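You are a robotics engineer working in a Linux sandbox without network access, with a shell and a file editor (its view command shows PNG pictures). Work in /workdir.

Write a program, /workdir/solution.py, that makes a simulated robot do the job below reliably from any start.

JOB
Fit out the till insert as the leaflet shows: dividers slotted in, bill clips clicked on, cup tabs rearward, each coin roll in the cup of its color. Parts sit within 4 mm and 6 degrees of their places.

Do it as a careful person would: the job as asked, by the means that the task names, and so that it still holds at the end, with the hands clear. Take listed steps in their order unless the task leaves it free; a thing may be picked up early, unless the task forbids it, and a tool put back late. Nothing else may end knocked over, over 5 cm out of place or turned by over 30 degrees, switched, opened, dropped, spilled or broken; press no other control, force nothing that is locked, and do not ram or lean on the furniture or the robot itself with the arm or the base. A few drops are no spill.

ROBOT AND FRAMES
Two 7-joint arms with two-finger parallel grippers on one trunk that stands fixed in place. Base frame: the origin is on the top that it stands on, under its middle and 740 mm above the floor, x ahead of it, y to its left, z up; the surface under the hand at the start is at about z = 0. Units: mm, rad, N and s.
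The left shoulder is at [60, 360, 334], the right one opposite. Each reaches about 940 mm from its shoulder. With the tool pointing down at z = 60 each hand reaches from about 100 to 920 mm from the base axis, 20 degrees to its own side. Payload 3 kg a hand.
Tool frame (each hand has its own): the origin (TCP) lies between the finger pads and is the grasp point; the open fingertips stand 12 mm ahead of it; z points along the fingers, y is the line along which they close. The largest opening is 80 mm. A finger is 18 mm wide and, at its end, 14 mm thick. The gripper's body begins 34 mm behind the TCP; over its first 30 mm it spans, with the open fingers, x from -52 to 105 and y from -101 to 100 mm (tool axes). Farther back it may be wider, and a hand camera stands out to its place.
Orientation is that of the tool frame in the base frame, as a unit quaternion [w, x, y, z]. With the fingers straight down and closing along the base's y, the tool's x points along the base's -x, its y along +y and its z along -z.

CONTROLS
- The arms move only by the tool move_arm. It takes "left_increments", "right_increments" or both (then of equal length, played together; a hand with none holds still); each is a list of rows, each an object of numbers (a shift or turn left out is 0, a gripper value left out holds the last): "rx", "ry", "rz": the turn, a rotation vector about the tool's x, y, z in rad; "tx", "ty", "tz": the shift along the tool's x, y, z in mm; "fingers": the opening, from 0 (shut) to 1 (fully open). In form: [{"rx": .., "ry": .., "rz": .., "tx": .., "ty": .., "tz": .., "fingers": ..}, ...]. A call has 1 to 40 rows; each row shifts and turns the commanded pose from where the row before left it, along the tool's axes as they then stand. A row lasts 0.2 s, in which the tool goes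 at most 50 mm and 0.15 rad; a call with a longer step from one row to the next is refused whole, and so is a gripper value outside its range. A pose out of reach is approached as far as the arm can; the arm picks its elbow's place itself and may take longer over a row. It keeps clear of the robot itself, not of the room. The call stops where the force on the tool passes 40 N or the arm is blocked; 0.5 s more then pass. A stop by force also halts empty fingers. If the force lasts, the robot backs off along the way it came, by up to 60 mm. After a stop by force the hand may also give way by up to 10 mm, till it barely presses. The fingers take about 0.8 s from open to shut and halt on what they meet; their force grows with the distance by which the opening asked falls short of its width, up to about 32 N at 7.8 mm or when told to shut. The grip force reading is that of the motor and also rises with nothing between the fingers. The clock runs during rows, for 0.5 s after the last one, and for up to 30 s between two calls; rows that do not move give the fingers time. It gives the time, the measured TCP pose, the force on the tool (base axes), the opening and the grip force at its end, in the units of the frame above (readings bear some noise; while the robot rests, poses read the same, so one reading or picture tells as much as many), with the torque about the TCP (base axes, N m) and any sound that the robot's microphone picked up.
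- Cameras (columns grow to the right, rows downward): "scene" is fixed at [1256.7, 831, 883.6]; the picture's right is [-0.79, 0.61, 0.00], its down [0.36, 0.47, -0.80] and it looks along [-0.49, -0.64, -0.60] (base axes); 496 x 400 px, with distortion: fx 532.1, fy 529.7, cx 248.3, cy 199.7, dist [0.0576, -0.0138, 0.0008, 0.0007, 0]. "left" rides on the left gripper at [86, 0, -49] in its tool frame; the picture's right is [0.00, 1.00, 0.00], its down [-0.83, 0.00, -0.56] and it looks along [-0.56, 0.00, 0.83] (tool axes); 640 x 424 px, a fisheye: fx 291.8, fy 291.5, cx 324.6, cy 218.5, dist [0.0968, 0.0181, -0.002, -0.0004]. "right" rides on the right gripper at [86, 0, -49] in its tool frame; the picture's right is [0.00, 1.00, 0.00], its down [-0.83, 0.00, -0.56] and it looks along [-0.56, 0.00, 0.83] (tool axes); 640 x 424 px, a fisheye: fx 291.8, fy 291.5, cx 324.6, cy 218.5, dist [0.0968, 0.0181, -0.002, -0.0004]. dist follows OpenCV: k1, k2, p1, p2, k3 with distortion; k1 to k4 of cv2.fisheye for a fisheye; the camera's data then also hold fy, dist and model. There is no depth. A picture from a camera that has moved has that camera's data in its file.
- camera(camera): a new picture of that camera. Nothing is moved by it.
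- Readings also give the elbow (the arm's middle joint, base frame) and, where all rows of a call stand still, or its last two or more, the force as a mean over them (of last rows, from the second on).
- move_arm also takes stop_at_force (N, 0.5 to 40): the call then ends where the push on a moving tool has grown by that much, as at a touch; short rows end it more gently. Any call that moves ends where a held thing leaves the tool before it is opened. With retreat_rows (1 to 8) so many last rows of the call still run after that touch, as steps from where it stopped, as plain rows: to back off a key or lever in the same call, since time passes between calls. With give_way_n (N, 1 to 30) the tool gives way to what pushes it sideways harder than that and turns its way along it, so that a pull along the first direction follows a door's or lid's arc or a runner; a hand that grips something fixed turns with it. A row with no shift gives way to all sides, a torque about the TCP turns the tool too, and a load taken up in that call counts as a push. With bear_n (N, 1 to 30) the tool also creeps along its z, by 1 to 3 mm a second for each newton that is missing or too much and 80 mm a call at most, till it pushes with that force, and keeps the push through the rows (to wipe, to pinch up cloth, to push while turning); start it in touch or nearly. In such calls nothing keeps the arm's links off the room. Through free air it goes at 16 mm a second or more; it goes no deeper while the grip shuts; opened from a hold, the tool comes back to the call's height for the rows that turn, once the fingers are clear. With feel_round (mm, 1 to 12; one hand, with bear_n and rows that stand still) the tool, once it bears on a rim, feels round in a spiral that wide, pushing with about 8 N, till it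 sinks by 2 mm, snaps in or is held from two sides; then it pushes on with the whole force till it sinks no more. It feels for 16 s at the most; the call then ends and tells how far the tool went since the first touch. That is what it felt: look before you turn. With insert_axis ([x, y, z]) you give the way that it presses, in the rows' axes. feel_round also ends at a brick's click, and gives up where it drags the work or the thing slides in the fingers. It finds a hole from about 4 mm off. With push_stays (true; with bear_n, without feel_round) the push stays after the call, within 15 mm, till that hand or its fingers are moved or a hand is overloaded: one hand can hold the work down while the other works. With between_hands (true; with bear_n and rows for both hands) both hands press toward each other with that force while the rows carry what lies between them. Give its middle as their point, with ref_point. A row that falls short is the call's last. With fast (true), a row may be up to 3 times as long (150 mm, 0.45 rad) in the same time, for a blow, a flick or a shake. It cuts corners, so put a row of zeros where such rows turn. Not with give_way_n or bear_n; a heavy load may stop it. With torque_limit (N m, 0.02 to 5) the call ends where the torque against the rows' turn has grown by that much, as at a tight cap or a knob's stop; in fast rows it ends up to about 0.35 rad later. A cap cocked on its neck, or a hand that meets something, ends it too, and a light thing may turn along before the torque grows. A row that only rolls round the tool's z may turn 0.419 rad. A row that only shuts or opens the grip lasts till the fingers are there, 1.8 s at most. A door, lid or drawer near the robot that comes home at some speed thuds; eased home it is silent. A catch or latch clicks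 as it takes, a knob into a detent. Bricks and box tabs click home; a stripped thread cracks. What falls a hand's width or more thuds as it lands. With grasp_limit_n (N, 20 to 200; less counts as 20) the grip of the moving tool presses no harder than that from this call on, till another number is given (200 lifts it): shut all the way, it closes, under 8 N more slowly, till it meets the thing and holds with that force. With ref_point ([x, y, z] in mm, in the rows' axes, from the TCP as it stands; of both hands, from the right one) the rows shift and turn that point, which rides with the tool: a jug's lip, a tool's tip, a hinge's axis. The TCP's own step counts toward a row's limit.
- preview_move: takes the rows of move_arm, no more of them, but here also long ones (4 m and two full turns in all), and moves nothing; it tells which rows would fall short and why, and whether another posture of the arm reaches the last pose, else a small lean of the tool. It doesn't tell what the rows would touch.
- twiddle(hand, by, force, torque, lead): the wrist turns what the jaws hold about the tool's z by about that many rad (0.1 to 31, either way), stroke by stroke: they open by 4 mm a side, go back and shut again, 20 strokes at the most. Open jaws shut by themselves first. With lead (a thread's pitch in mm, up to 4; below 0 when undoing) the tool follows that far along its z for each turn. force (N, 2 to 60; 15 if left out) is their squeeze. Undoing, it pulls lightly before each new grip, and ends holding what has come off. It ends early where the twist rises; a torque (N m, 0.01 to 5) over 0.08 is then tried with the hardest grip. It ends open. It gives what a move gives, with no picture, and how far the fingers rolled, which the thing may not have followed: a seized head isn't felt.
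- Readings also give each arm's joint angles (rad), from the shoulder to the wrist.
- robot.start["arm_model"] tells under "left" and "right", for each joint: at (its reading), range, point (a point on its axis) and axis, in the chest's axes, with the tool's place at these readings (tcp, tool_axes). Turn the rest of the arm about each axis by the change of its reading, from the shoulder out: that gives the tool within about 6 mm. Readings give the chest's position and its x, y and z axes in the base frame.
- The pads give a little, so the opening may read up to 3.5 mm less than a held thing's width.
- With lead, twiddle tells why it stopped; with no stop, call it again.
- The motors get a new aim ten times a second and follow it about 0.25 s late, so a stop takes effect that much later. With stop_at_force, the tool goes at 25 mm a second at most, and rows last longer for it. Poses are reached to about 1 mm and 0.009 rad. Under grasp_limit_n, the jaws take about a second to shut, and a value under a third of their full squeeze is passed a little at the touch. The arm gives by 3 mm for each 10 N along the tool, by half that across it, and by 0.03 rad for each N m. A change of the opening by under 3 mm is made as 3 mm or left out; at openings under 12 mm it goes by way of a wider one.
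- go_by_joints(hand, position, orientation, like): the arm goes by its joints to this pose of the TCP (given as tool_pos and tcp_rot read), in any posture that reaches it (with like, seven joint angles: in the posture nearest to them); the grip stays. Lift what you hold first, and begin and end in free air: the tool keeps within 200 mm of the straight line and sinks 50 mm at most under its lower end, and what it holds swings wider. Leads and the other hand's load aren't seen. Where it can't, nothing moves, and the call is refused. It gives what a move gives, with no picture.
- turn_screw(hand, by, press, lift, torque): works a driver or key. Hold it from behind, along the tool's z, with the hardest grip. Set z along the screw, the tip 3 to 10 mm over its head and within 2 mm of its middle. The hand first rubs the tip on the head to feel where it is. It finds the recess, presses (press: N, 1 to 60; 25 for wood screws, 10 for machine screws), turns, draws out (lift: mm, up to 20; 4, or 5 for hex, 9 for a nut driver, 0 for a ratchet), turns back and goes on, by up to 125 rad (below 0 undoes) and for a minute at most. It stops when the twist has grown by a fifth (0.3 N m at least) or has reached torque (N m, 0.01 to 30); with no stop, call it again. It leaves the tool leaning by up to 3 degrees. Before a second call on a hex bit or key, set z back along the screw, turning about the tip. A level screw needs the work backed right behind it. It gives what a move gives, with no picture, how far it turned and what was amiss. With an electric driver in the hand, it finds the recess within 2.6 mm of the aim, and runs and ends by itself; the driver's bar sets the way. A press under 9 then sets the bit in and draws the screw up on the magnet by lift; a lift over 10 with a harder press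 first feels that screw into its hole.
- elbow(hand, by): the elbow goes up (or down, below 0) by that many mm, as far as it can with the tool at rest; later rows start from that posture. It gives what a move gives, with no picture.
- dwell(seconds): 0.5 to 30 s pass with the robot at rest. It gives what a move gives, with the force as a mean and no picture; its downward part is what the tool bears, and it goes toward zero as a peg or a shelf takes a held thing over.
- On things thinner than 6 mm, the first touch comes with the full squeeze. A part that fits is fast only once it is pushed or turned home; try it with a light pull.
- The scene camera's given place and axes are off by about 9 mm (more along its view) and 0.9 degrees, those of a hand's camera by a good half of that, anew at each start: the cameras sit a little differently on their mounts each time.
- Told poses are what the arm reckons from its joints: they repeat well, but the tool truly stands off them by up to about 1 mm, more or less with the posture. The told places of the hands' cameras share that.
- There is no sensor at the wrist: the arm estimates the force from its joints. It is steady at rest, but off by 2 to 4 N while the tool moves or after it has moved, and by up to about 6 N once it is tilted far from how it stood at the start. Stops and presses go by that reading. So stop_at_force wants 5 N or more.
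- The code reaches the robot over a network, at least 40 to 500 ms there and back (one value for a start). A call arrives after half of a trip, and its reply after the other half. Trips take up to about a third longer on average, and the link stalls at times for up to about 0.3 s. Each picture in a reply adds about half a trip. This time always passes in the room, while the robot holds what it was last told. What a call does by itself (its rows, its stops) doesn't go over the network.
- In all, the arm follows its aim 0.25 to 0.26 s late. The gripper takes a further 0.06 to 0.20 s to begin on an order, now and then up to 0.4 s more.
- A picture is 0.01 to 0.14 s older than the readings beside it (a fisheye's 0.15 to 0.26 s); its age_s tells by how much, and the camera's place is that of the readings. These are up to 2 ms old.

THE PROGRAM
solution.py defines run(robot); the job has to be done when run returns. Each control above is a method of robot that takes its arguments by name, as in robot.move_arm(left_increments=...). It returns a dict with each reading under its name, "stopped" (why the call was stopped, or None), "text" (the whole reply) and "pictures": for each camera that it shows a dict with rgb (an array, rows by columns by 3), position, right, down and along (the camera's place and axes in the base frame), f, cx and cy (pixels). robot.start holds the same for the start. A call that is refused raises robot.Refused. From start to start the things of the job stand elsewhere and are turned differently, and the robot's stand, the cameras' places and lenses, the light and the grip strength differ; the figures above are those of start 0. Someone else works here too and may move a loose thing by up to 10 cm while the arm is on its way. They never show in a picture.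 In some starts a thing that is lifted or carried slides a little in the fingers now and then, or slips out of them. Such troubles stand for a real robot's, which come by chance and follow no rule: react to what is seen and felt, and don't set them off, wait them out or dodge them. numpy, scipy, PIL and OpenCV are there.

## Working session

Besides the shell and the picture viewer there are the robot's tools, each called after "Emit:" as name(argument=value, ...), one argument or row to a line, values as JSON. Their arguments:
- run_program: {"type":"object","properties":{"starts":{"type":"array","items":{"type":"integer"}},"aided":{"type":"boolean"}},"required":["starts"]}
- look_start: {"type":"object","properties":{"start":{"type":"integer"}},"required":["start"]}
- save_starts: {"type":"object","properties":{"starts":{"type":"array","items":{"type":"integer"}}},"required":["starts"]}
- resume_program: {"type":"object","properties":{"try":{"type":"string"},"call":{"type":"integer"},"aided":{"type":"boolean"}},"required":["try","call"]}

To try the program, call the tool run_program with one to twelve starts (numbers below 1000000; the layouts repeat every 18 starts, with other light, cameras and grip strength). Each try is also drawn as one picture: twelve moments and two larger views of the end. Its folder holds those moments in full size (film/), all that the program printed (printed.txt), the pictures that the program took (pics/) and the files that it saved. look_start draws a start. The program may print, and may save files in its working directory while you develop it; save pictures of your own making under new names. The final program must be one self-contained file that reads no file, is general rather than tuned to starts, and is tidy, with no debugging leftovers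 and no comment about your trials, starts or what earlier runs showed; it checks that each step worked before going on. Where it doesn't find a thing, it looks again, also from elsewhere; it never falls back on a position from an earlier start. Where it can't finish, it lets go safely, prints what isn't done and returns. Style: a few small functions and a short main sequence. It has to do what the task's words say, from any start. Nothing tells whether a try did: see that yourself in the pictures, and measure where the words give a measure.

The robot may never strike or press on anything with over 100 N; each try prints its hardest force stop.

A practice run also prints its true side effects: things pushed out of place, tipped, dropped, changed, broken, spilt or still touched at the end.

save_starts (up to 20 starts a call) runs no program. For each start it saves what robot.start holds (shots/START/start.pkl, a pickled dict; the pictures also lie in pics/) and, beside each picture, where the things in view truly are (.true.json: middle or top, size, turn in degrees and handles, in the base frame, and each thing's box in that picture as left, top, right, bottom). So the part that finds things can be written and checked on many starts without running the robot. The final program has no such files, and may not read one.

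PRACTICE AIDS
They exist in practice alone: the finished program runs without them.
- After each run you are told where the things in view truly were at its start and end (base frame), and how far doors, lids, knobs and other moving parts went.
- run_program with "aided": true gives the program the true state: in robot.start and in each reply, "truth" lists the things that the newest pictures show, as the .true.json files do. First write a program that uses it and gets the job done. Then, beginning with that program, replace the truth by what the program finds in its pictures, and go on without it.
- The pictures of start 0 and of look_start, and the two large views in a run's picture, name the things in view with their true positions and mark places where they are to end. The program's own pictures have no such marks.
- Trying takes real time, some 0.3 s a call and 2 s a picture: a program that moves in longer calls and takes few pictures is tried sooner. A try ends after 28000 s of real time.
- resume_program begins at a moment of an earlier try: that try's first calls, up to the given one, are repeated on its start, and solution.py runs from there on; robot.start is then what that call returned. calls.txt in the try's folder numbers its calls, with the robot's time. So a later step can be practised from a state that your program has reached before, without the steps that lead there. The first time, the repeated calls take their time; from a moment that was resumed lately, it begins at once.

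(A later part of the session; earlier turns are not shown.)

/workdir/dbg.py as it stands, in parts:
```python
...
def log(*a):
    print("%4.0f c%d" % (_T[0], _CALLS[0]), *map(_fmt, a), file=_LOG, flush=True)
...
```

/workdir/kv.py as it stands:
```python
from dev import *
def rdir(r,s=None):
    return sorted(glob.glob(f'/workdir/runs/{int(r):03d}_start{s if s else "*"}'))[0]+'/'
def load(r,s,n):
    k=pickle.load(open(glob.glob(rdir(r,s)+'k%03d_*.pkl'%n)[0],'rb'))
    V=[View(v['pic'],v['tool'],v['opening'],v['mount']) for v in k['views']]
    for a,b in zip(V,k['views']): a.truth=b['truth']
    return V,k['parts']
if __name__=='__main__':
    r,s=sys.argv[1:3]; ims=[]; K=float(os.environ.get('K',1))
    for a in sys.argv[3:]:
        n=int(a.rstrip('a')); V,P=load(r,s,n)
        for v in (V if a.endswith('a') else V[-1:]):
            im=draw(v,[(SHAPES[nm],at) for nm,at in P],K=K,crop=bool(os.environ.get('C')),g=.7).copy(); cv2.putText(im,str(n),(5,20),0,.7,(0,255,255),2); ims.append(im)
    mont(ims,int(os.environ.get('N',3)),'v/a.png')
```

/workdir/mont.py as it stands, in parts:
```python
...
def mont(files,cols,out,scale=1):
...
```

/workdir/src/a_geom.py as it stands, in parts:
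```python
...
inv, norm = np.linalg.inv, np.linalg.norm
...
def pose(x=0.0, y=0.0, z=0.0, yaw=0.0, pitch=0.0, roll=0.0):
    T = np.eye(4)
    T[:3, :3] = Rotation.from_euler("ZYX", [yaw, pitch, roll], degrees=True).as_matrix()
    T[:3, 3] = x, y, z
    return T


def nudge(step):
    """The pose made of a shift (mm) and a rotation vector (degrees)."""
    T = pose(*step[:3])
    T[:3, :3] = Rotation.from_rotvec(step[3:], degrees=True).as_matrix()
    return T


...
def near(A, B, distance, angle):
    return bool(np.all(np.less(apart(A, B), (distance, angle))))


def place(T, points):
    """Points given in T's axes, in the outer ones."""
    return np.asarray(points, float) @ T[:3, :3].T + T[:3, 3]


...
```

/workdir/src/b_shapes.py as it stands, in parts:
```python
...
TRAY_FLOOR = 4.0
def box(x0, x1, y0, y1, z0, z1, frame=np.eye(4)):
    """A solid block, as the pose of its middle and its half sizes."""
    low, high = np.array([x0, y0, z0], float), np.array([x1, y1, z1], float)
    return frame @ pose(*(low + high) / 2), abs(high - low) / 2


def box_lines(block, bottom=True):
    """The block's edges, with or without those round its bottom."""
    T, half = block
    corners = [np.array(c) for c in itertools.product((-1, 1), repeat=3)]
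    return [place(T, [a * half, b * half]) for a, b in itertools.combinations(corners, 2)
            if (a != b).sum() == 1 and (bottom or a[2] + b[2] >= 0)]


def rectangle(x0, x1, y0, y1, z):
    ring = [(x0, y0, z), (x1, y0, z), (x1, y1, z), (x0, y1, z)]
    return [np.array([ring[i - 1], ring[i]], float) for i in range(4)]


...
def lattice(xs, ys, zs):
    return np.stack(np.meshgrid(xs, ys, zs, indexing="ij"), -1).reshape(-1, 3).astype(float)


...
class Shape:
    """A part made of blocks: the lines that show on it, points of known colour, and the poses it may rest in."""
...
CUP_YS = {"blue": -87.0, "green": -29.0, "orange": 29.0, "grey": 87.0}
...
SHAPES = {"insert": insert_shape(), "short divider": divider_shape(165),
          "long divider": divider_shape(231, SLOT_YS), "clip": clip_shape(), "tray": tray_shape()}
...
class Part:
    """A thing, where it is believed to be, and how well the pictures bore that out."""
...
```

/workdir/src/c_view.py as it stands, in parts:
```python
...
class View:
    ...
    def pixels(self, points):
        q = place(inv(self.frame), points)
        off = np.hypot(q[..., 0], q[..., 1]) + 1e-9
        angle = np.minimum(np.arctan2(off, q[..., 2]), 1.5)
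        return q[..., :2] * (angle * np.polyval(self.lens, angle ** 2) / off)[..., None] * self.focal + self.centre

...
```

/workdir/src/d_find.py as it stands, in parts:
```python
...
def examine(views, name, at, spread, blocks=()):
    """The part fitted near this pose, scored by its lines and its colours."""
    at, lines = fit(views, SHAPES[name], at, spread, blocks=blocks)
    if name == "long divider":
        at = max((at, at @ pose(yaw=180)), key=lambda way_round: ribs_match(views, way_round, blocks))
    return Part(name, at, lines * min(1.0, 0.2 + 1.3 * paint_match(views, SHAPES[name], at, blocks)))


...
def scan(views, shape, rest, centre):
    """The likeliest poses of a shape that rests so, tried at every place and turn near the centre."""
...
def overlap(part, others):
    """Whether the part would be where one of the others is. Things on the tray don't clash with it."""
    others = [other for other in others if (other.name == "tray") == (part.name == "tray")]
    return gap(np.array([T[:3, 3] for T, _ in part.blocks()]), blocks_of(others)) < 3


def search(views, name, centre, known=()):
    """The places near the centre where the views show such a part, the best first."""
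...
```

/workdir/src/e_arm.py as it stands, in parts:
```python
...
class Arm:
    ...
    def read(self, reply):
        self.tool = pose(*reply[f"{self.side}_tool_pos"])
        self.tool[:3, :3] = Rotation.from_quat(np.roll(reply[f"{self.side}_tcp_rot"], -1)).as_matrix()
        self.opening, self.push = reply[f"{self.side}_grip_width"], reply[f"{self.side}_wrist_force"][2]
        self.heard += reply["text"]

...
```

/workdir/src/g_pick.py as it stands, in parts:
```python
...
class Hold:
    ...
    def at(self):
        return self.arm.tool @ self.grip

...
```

```bash
cd /workdir; grep -h VERDICT runs/02[458]*/printed.txt runs/03[014]*/printed.txt | grep -oE "(roll|cup|divider|clip) x[0-9] [0-9.]+" | awk '$3<10{a[$1]=a[$1]" "$3} END{for(k in a)print k,a[k]}' | while read k r; do echo $k $(echo $r | tr ' ' '\n' | sort -n | tail -14); done; for s in 58 60 68; do grep -B10 "not in sight" runs/038_start$s/log.txt | grep -E "find insert|DROP|truth" | cut -c1-100| tail -7; done
```

```text
clip 1.2 1.2 1.3 1.3 1.3 1.5 1.5 1.5 1.5 1.6 1.7 1.9 1.9 2.2
roll 2.3 2.3 2.4 2.4 2.6 2.9 2.9 3.0 3.1 3.1 3.3 3.4 3.7 5.1
divider 1.6 1.7 1.9 1.9 2.0 2.0 2.0 2.0 2.0 2.1 2.1 2.1 2.1 2.3
cup 1.6 1.7 1.7 2.0 2.0 2.0 2.0 2.2 2.2 2.2 2.2 2.2 2.2 2.4
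 384 c225       truth quarter cup [596.0, 38.0, 49.0] 118.00 27
 384 c225 find insert 0.17 <503.0 51.4 0.1 | 1.9 0.3 0.2>
 384 c225 find insert 0.17 <503.0 51.4 0.1 | 1.9 0.2 0.2>
 390 c228 find insert 0.18 <502.4 51.6 0.1 | 1.9 0.2 0.2>
 390 c228 find insert 0.18 <502.4 51.6 0.1 | 1.9 0.2 0.2>
 397 c231 find insert 0.18 <502.0 51.9 -0.2 | 1.9 0.1 0.1>
 397 c231 find insert 0.18 <502.0 51.9 -0.2 | 1.8 0.1 0.1>
 357 c191       truth quarter cup [570.0, -42.0, 19.0] -5.00 163
 357 c191 find insert 0.18 <469.5 12.5 0.3 | 3.0 0.4 -0.0>
 357 c191 find insert 0.18 <469.5 12.5 0.3 | 3.0 0.3 -0.0>
 363 c194 find insert 0.18 <469.7 12.5 0.1 | 2.9 0.2 0.2>
 363 c194 find insert 0.18 <469.6 12.5 0.1 | 2.9 0.1 0.2>
 370 c197 find insert 0.17 <469.6 11.9 0.7 | 3.0 0.1 0.1>
 370 c197 find insert 0.17 <469.6 12.0 0.6 | 3.0 0.1 0.1>
 464 c223       truth quarter cup [561.0, -6.0, 67.0] 87.00 0
 464 c223 find insert 0.18 <515.6 64.8 0.4 | -1.3 0.3 0.0>
 464 c223 find insert 0.18 <515.5 64.8 0.4 | -1.3 0.2 0.0>
 471 c226 find insert 0.22 <516.3 63.7 0.1 | -1.3 0.2 0.4>
 471 c226 find insert 0.21 <516.3 63.8 0.0 | -1.3 0.2 0.3>
 479 c229 find insert 0.10 <515.4 19.8 0.0 | -1.8 0.0 -0.4>
 479 c229 find insert 0.18 <516.5 64.8 -0.3 | -1.4 -0.1 -0.1>
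```

```bash
cd /workdir; cat > t_roll.py <<'E'
import glob,re,numpy as np
C={"nickel":-87,"dime":-29,"quarter":29,"dollar":87}; col={"nickel":"blue","dime":"green","quarter":"orange","dollar":"grey"}
rows=[]
for d in sorted(glob.glob('runs/028_*')+glob.glob('runs/03[0124]_*')+glob.glob('runs/04*')):
    try: L=open(d+'/log.txt').read().split('\n')
    except: continue
    T={}; home={}; push=[]
    for l in L:
        m=re.search(r'truth (.*) \[(.*)\] (\S+) (\S+)',l)
        if m: T.setdefault(m[1],[]).append((np.array(m[2].split(','),float),float(m[3])))
        m=re.search(r'home\? (\w+) roll \S+ \[(.*)\] True',l)
        if m: home.setdefault(m[1],[]).append(np.array(m[2].split(),float)[:2])
        m=re.search(r'insert ([\d.]+) \[',l)
    if not all(k+' roll' in T for k in C) or len(home)<4: continue
    I,yaw=T['till insert'][-1]; a=np.radians(yaw-90); R=np.array([[np.cos(a),np.sin(a)],[-np.sin(a),np.cos(a)]])
    for k,y in C.items():
        r=R@(T[k+' roll'][-1][0]-I)[:2]-(95,y); c=R@(T[k+' cup'][-1][0]-I)[:2]-(95,y)
        rows.append((np.linalg.norm(r),d[5:],k,r.round(1),c.round(1),[h.tolist() for h in home[col[k]]]))
rows=[r for r in rows if r[0]<9]
for r in sorted(rows,key=lambda r:-r[0])[:12]: print('%.1f'%r[0],*r[1:])
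H=np.array([r[5][-1] for r in rows]); print(len(rows),'seen offset mean',H.mean(0),'sd',H.std(0),'max',abs(H).max(0))
for k in C: H=np.array([r[5][-1] for r in rows if r[2]==k]); print(k,H.mean(0).round(2),H.std(0).round(2))
E
python3 t_roll.py; grep -l "roll x4 5.1" runs/*/printed.txt; grep -h "home? .* cup" runs/03[014]*/log.txt | grep True | sed -E 's/.*\[(.*)\].*/\1/' | awk '{n++;x+=$1;y+=$2;xx+=$1*$1;yy+=$2*$2; if($2*$2>m)m=$2*$2} END{print n,x/n,y/n,sqrt(xx/n),sqrt(yy/n),sqrt(m)}'
```

```text
3.2 034_start1010 nickel [-1. -3.] [-1.  0.] [[-0.4, -2.0], [-0.8, -2.1]]
3.0 034_start41 nickel [-3.  -0.3] [-2.   0.7] [[-2.0, -2.0], [-1.9, -1.8]]
2.6 032_start70 dollar [-2.6  0.1] [-1.7  1.2] [[-0.9, -0.5], [-0.4, -0.1]]
2.4 032_start64 dollar [0.6 2.3] [0.6 2.3] [[-0.4, 1.7], [-0.6, 1.6]]
2.2 032_start66 nickel [1. 2.] [0. 2.] [[0.5, -0.2], [0.6, -0.4]]
2.2 032_start66 quarter [1. 2.] [0. 2.] [[0.7, -0.1], [1.2, -0.7]]
2.2 034_start71 dime [-2.  1.] [-1.  1.] [[-0.8, 0.4], [-0.6, -1.0]]
2.2 034_start71 quarter [-2.  1.] [-1.  0.] [[-0.5, 0.5], [-0.2, -0.5]]
2.2 034_start71 dollar [-2.  1.] [-1.  2.] [[-1.3, -0.3], [-0.8, 0.3]]
2.1 034_start41 quarter [-1.9  0.8] [-0.9  0.7] [[-0.9, 1.0], [-1.2, -0.9]]
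2.0 032_start64 nickel [1.5 1.3] [1.5 1.3] [[-0.5, 0.5], [-0.7, -0.1]]
2.0 032_start71 dime [-2.  0.] [-2.  0.] [[-1.2, 1.0], [-0.9, -1.1]]
44 seen offset mean [-0.14090909 -0.71818182] sd [0.81389026 0.86976296] max [1.9 2.8]
nickel [-0.75 -1.05] [0.65 1.01]
dime [ 0.1  -1.24] [0.91 0.65]
quarter [ 0.18 -0.5 ] [0.6  0.36]
dollar [-0.09 -0.09] [0.7  0.79]
runs/028_start49/printed.txt
32 -0.328125 -0.2375 0.618718 0.539676 1.6
```

```bash
cd /workdir; cat > dd.py <<'E'
from kv import *
import re
NM={"blue":"nickel","green":"dime","orange":"quarter","grey":"dollar"}
def cases():
    out=[]
    for d in sorted(glob.glob('runs/038_*')):
        r,s=re.findall(r'\d+',d)
        for k in sorted(glob.glob(d+'/k*_drop.pkl')):
            n=int(re.findall(r'k(\d+)_',k)[0]); K=pickle.load(open(k,'rb')); name,c=K['parts'][0]
            T=[t for v in K['views'] for t in v['truth'] if t['name']==NM[name.split()[0]]+' cup']
            if T and abs(T[0]['centre'][1]-c[1,3])<=160: out.append((s,n,name,T[0]))
    return out
if __name__=='__main__':
    ims=[]
    for s,n,name,t in cases():
        if t['tilt']<45: continue
        V,P=load(38,s,n)
        for v in (V[0],V[2]):
            u=v.pixels(np.array([t['centre']]))[0].astype(int); im=np.pad(v.rgb,((60,60),(60,60),(0,0)))[u[1]:u[1]+120,u[0]:u[0]+120,::-1]
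            im=cv2.resize((255*(im/255)**.7).astype(np.uint8),None,fx=2.6,fy=2.6,interpolation=cv2.INTER_CUBIC); cv2.putText(im,f"{s}:{n} {t['tilt']}",(3,16),0,.55,(0,255,255),2); ims.append(im)
    print(len(cases()),t); mont(ims,6,'v/a.png')
E
python3 dd.py
```

```text
28 {'name': 'dime cup', 'centre': [701.0, -192.0, 35.0], 'size': [56.0, 84.0, 54.0], 'yaw': 76.0, 'tilt': 10, 'foot_top_z': [0.0, 70.0]}
```

View /workdir/v/a.png

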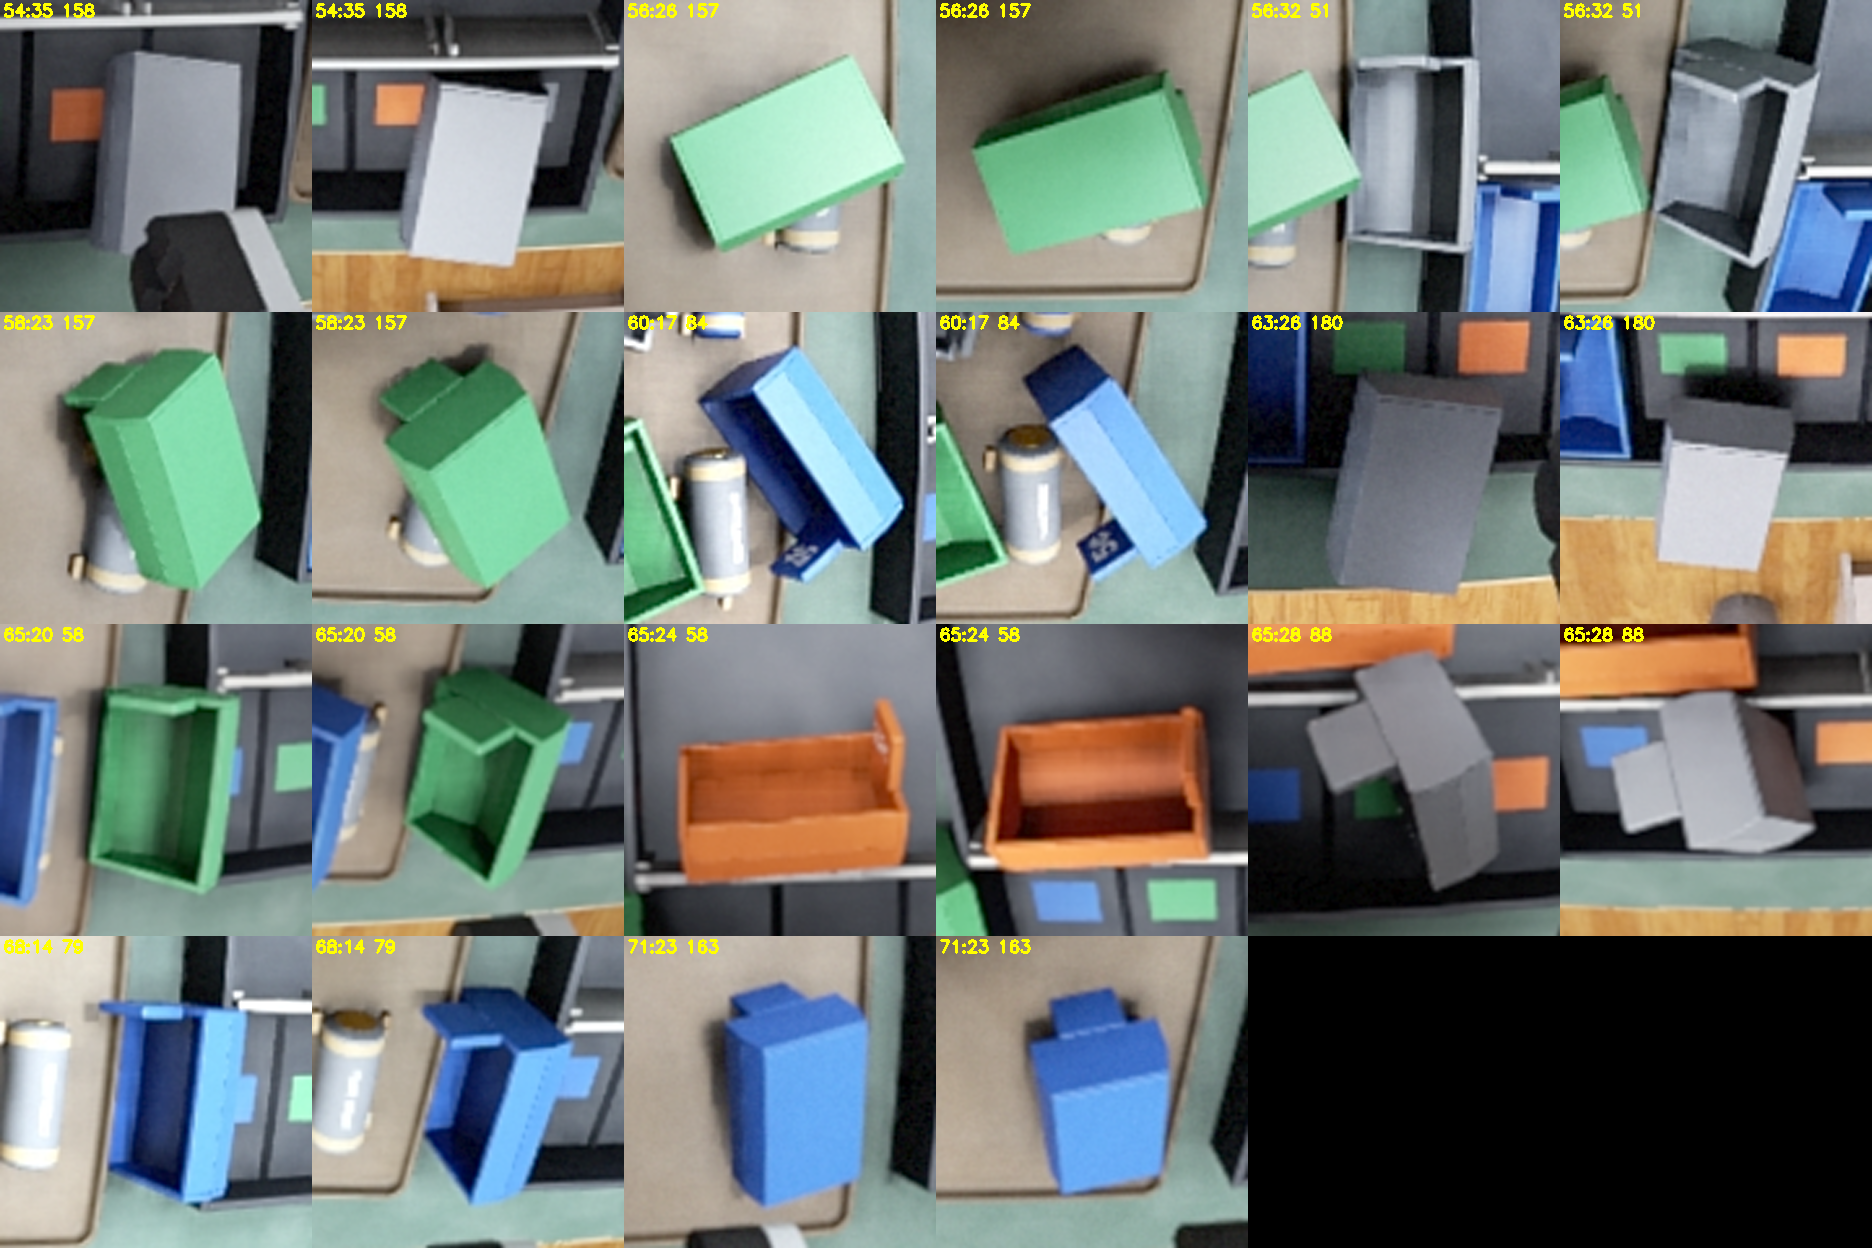

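```bash
cd /workdir; cat > t_tumble.py <<'E'
from dd import *
from multiprocessing import Pool
def cup2(colour,bx=40,by=24,zt=15):
    floor, tab = box(-bx, bx, -by, by, 0, 4), box(-42, -37, -14.6, 14.6, 30, 54)
    walls = [box(-42, 42, s * 25, s * 28, 8, 30) for s in (-1, 1)]
    walls += [box(s * 39, s * 42, -28, 28, 8, 30) for s in (-1, 1)]
    walls += [box(-bx, bx, s*22, s*by, 0, 8) for s in (-1,1)]+[box(s*38,s*bx,-by,by,0,8) for s in (-1,1)]
    lines = rectangle(-42, 42, -28, 28, 30) + rectangle(-39, 39, -25, 25, 30) + 2 * box_lines(tab, False)
    lines += [np.array([[-39, y, 15.2], [39, y, 15.2]]) for y in (-25, 25)]
    lines += rectangle(-bx,bx,-by,by,0)
    for s,t in itertools.product((-1,1),repeat=2):
        c=np.array([[s*42,t*28,30],[s*42,t*28,zt],[s*bx,t*by,0]],float); lines+=[c[:2],c[1:]]
    paint = [(colour, lattice(range(-30, 31, 15), (-21, -14, 14, 21), [26]))]
    return Shape(walls + [floor, tab], lines, 4, paint, [pose(z=TRAY_FLOOR)])
for c in CUP_YS: SHAPES[c+' cup']=cup2(c)
def tumble(views,name,centre,known):
    shape=SHAPES[name]; mid=pose(0,0,-20)
    rests=[pose(z=40,pitch=p,roll=r)@mid for p in (-90,-60,-30,0,30,60,90) for r in np.linspace(0,360,max(1,round(12*np.cos(np.radians(p)))),endpoint=False)]
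    t0=time.time(); guesses=[at for rest in rests for at in scan(views,shape,rest,centre)[:int(os.environ.get('G',4))]]
    t1=time.time(); parts=[examine(views,name,at,[5,5,9,9,9,5]) for at in guesses]
    parts=[p for p in parts if not overlap(p,known)]
    t2=time.time(); rng=np.random.default_rng(0)
    first=max(p.score for p in parts)
    for keep in (40,20,10,5,5):
        parts.sort(key=lambda p:-p.score); top=[]
        for p in parts:
            if len(top)<keep and not any(near(p.at,q.at,4,8) for q in top): top.append(p)
        parts=top+[examine(views,name,p.at@inv(mid)@pose(yaw=180*(i==0))@nudge(rng.normal(0,1,6)*[3,3,3,6,6,6]*(i>0))@mid,[4,4,4,6,6,6]) for p in top for i in range(3)]
    parts.sort(key=lambda p:-p.score)
    return parts,(t1-t0,t2-t1,time.time()-t2),first
def one(c):
    s,n,name,t=c; V,P=load(38,s,n); centre=P[0][1][:3,3]; known=[Part(*p) for p in P[2:]]
    up=search(V,name,centre,known)[0]
    parts,T,first=tumble(V,name,centre,known); b=parts[0]
    def err(p): return norm(place(p.at,(0,0,27))-t['centre']), np.degrees(np.arccos(p.at[2,2]))-t['tilt']
    other=next((p for p in parts if not near(p.at,b.at,10,15)),b)
    print(s,n,name,'tilt',t['tilt'],'| upright %.2f err %.0f %.0f'%(up.score,*err(up)),'| tumble %.2f>%.2f err %.0f %.0f next %.2f'%(first,b.score,*err(b),other.score),np.round(T),flush=True)
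    return s,n,name,b.at
if __name__=='__main__':
    C=[c for c in cases() if c[3]['tilt']>int(os.environ.get('T',12))]
    with Pool(2) as p: pickle.dump(p.map(one,C,1),open('tumble.pkl','wb'))
E
timeout 570 python3 t_tumble.py
```

```text
54 35 grey cup tilt 158 | upright 0.33 err 9 -153 | tumble 0.62>0.66 err 2 -6 next 0.64 [25.  8.  9.]
54 26 green cup tilt 26 | upright 0.53 err 5 -21 | tumble 0.70>0.70 err 1 0 next 0.66 [25.  8. 10.]
56 26 green cup tilt 157 | upright 0.37 err 11 -156 | tumble 0.62>0.64 err 1 2 next 0.61 [25.  8. 10.]
56 32 grey cup tilt 51 | upright 0.39 err 9 -46 | tumble 0.62>0.68 err 20 87 next 0.63 [25.  8. 10.]
58 23 green cup tilt 157 | upright 0.29 err 11 -151 | tumble 0.64>0.65 err 2 2 next 0.64 [24.  8.  9.]
60 14 green cup tilt 35 | upright 0.38 err 16 -31 | tumble 0.69>0.70 err 2 0 next 0.61 [25.  8. 10.]
60 17 blue cup tilt 84 | upright 0.16 err 223 -84 | tumble 0.69>0.70 err 2 2 next 0.55 [27.  8. 11.]
63 20 green cup tilt 34 | upright 0.40 err 20 -26 | tumble 0.72>0.72 err 2 0 next 0.71 [27.  8.  9.]
63 26 grey cup tilt 180 | upright 0.36 err 118 -171 | tumble 0.49>0.70 err 1 -4 next 0.56 [27.  9. 11.]
65 14 blue cup tilt 41 | upright 0.41 err 13 -36 | tumble 0.68>0.69 err 1 0 next 0.62 [27.  8. 10.]
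65 20 green cup tilt 58 | upright 0.32 err 14 -52 | tumble 0.62>0.62 err 1 1 next 0.60 [28.  9. 11.]
65 24 orange cup tilt 58 | upright 0.23 err 16 -53 | tumble 0.65>0.65 err 2 1 next 0.57 [29.  8. 11.]
65 28 grey cup tilt 88 | upright 0.27 err 127 -85 | tumble 0.44>0.50 err 117 13 next 0.49 [30. 10. 12.]
68 14 blue cup tilt 79 | upright 0.37 err 29 -71 | tumble 0.66>0.67 err 1 0 next 0.59 [30. 10. 12.]
68 20 orange cup tilt 16 | upright 0.61 err 3 -8 | tumble 0.74>0.74 err 1 1 next 0.63 [27.  8. 11.]
68 17 green cup tilt 35 | upright 0.43 err 12 -32 | tumble 0.71>0.72 err 1 -1 next 0.67 [28.  9. 11.]
71 23 blue cup tilt 163 | upright 0.34 err 16 -153 | tumble 0.67>0.68 err 2 3 next 0.67 [26.  7.  9.]
```

```bash
cd /workdir && ls && wc -l src/*.py && cat build.sh && cat exp.sh
```

```text
__pycache__
ba.py
base.py
bev.py
build.sh
cam.py
ck.py
data.py
dbg.py
dbg_old.py
dd.py
det2.txt
dev.py
e1.py
e2.py
e3.py
e4.py
ed.py
err.py
err2.py
exp.sh
final_v1.py
final_v2.py
fitlib.py
fixL4.npy
fixL4b.npy
fixR4.npy
fv.py
kv.py
kv2.py
lg.sh
m_ins.py
m_ins2.py
m_parts.py
mont.py
mounts.pkl
p1.py
p2.py
p3.py
p4.py
pfit.py
pics
rp.py
runs
shots
show.py
solution.py
src
src_bak_inline_logs
st.py
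start0
sumdet.py
t_abs.py
t_cal.py
t_col.py
t_det.py
t_hand.py
t_hand2.py
t_ins.py
t_m.py
t_plan.py
t_prof.py
t_rib.py
t_rib2.py
t_rib3.py
t_rib4.py
t_roll.py
t_tumble.py
t_v.py
tumble.pkl
v
x1.py
x2.py
x3.py
x4.py
x5.py
z1.py
z2.py
zoom.py
   80 src/a_geom.py
  214 src/b_shapes.py
  190 src/c_view.py
  129 src/d_find.py
  131 src/e_arm.py
  147 src/f_cell.py
  200 src/g_pick.py
  189 src/h_seat.py
 1280 total
#!/bin/bash
cd /workdir; cat src/[a-z]_*.py "$@" > solution.py; python3 -m py_compile solution.py && wc -l solution.py
#!/bin/bash
# exp.sh tail.py : src + dbg + experiment that redefines _run
cd /workdir; cat src/[a-z]_*.py dbg.py "$1" > solution.py; python3 -m py_compile solution.py
```

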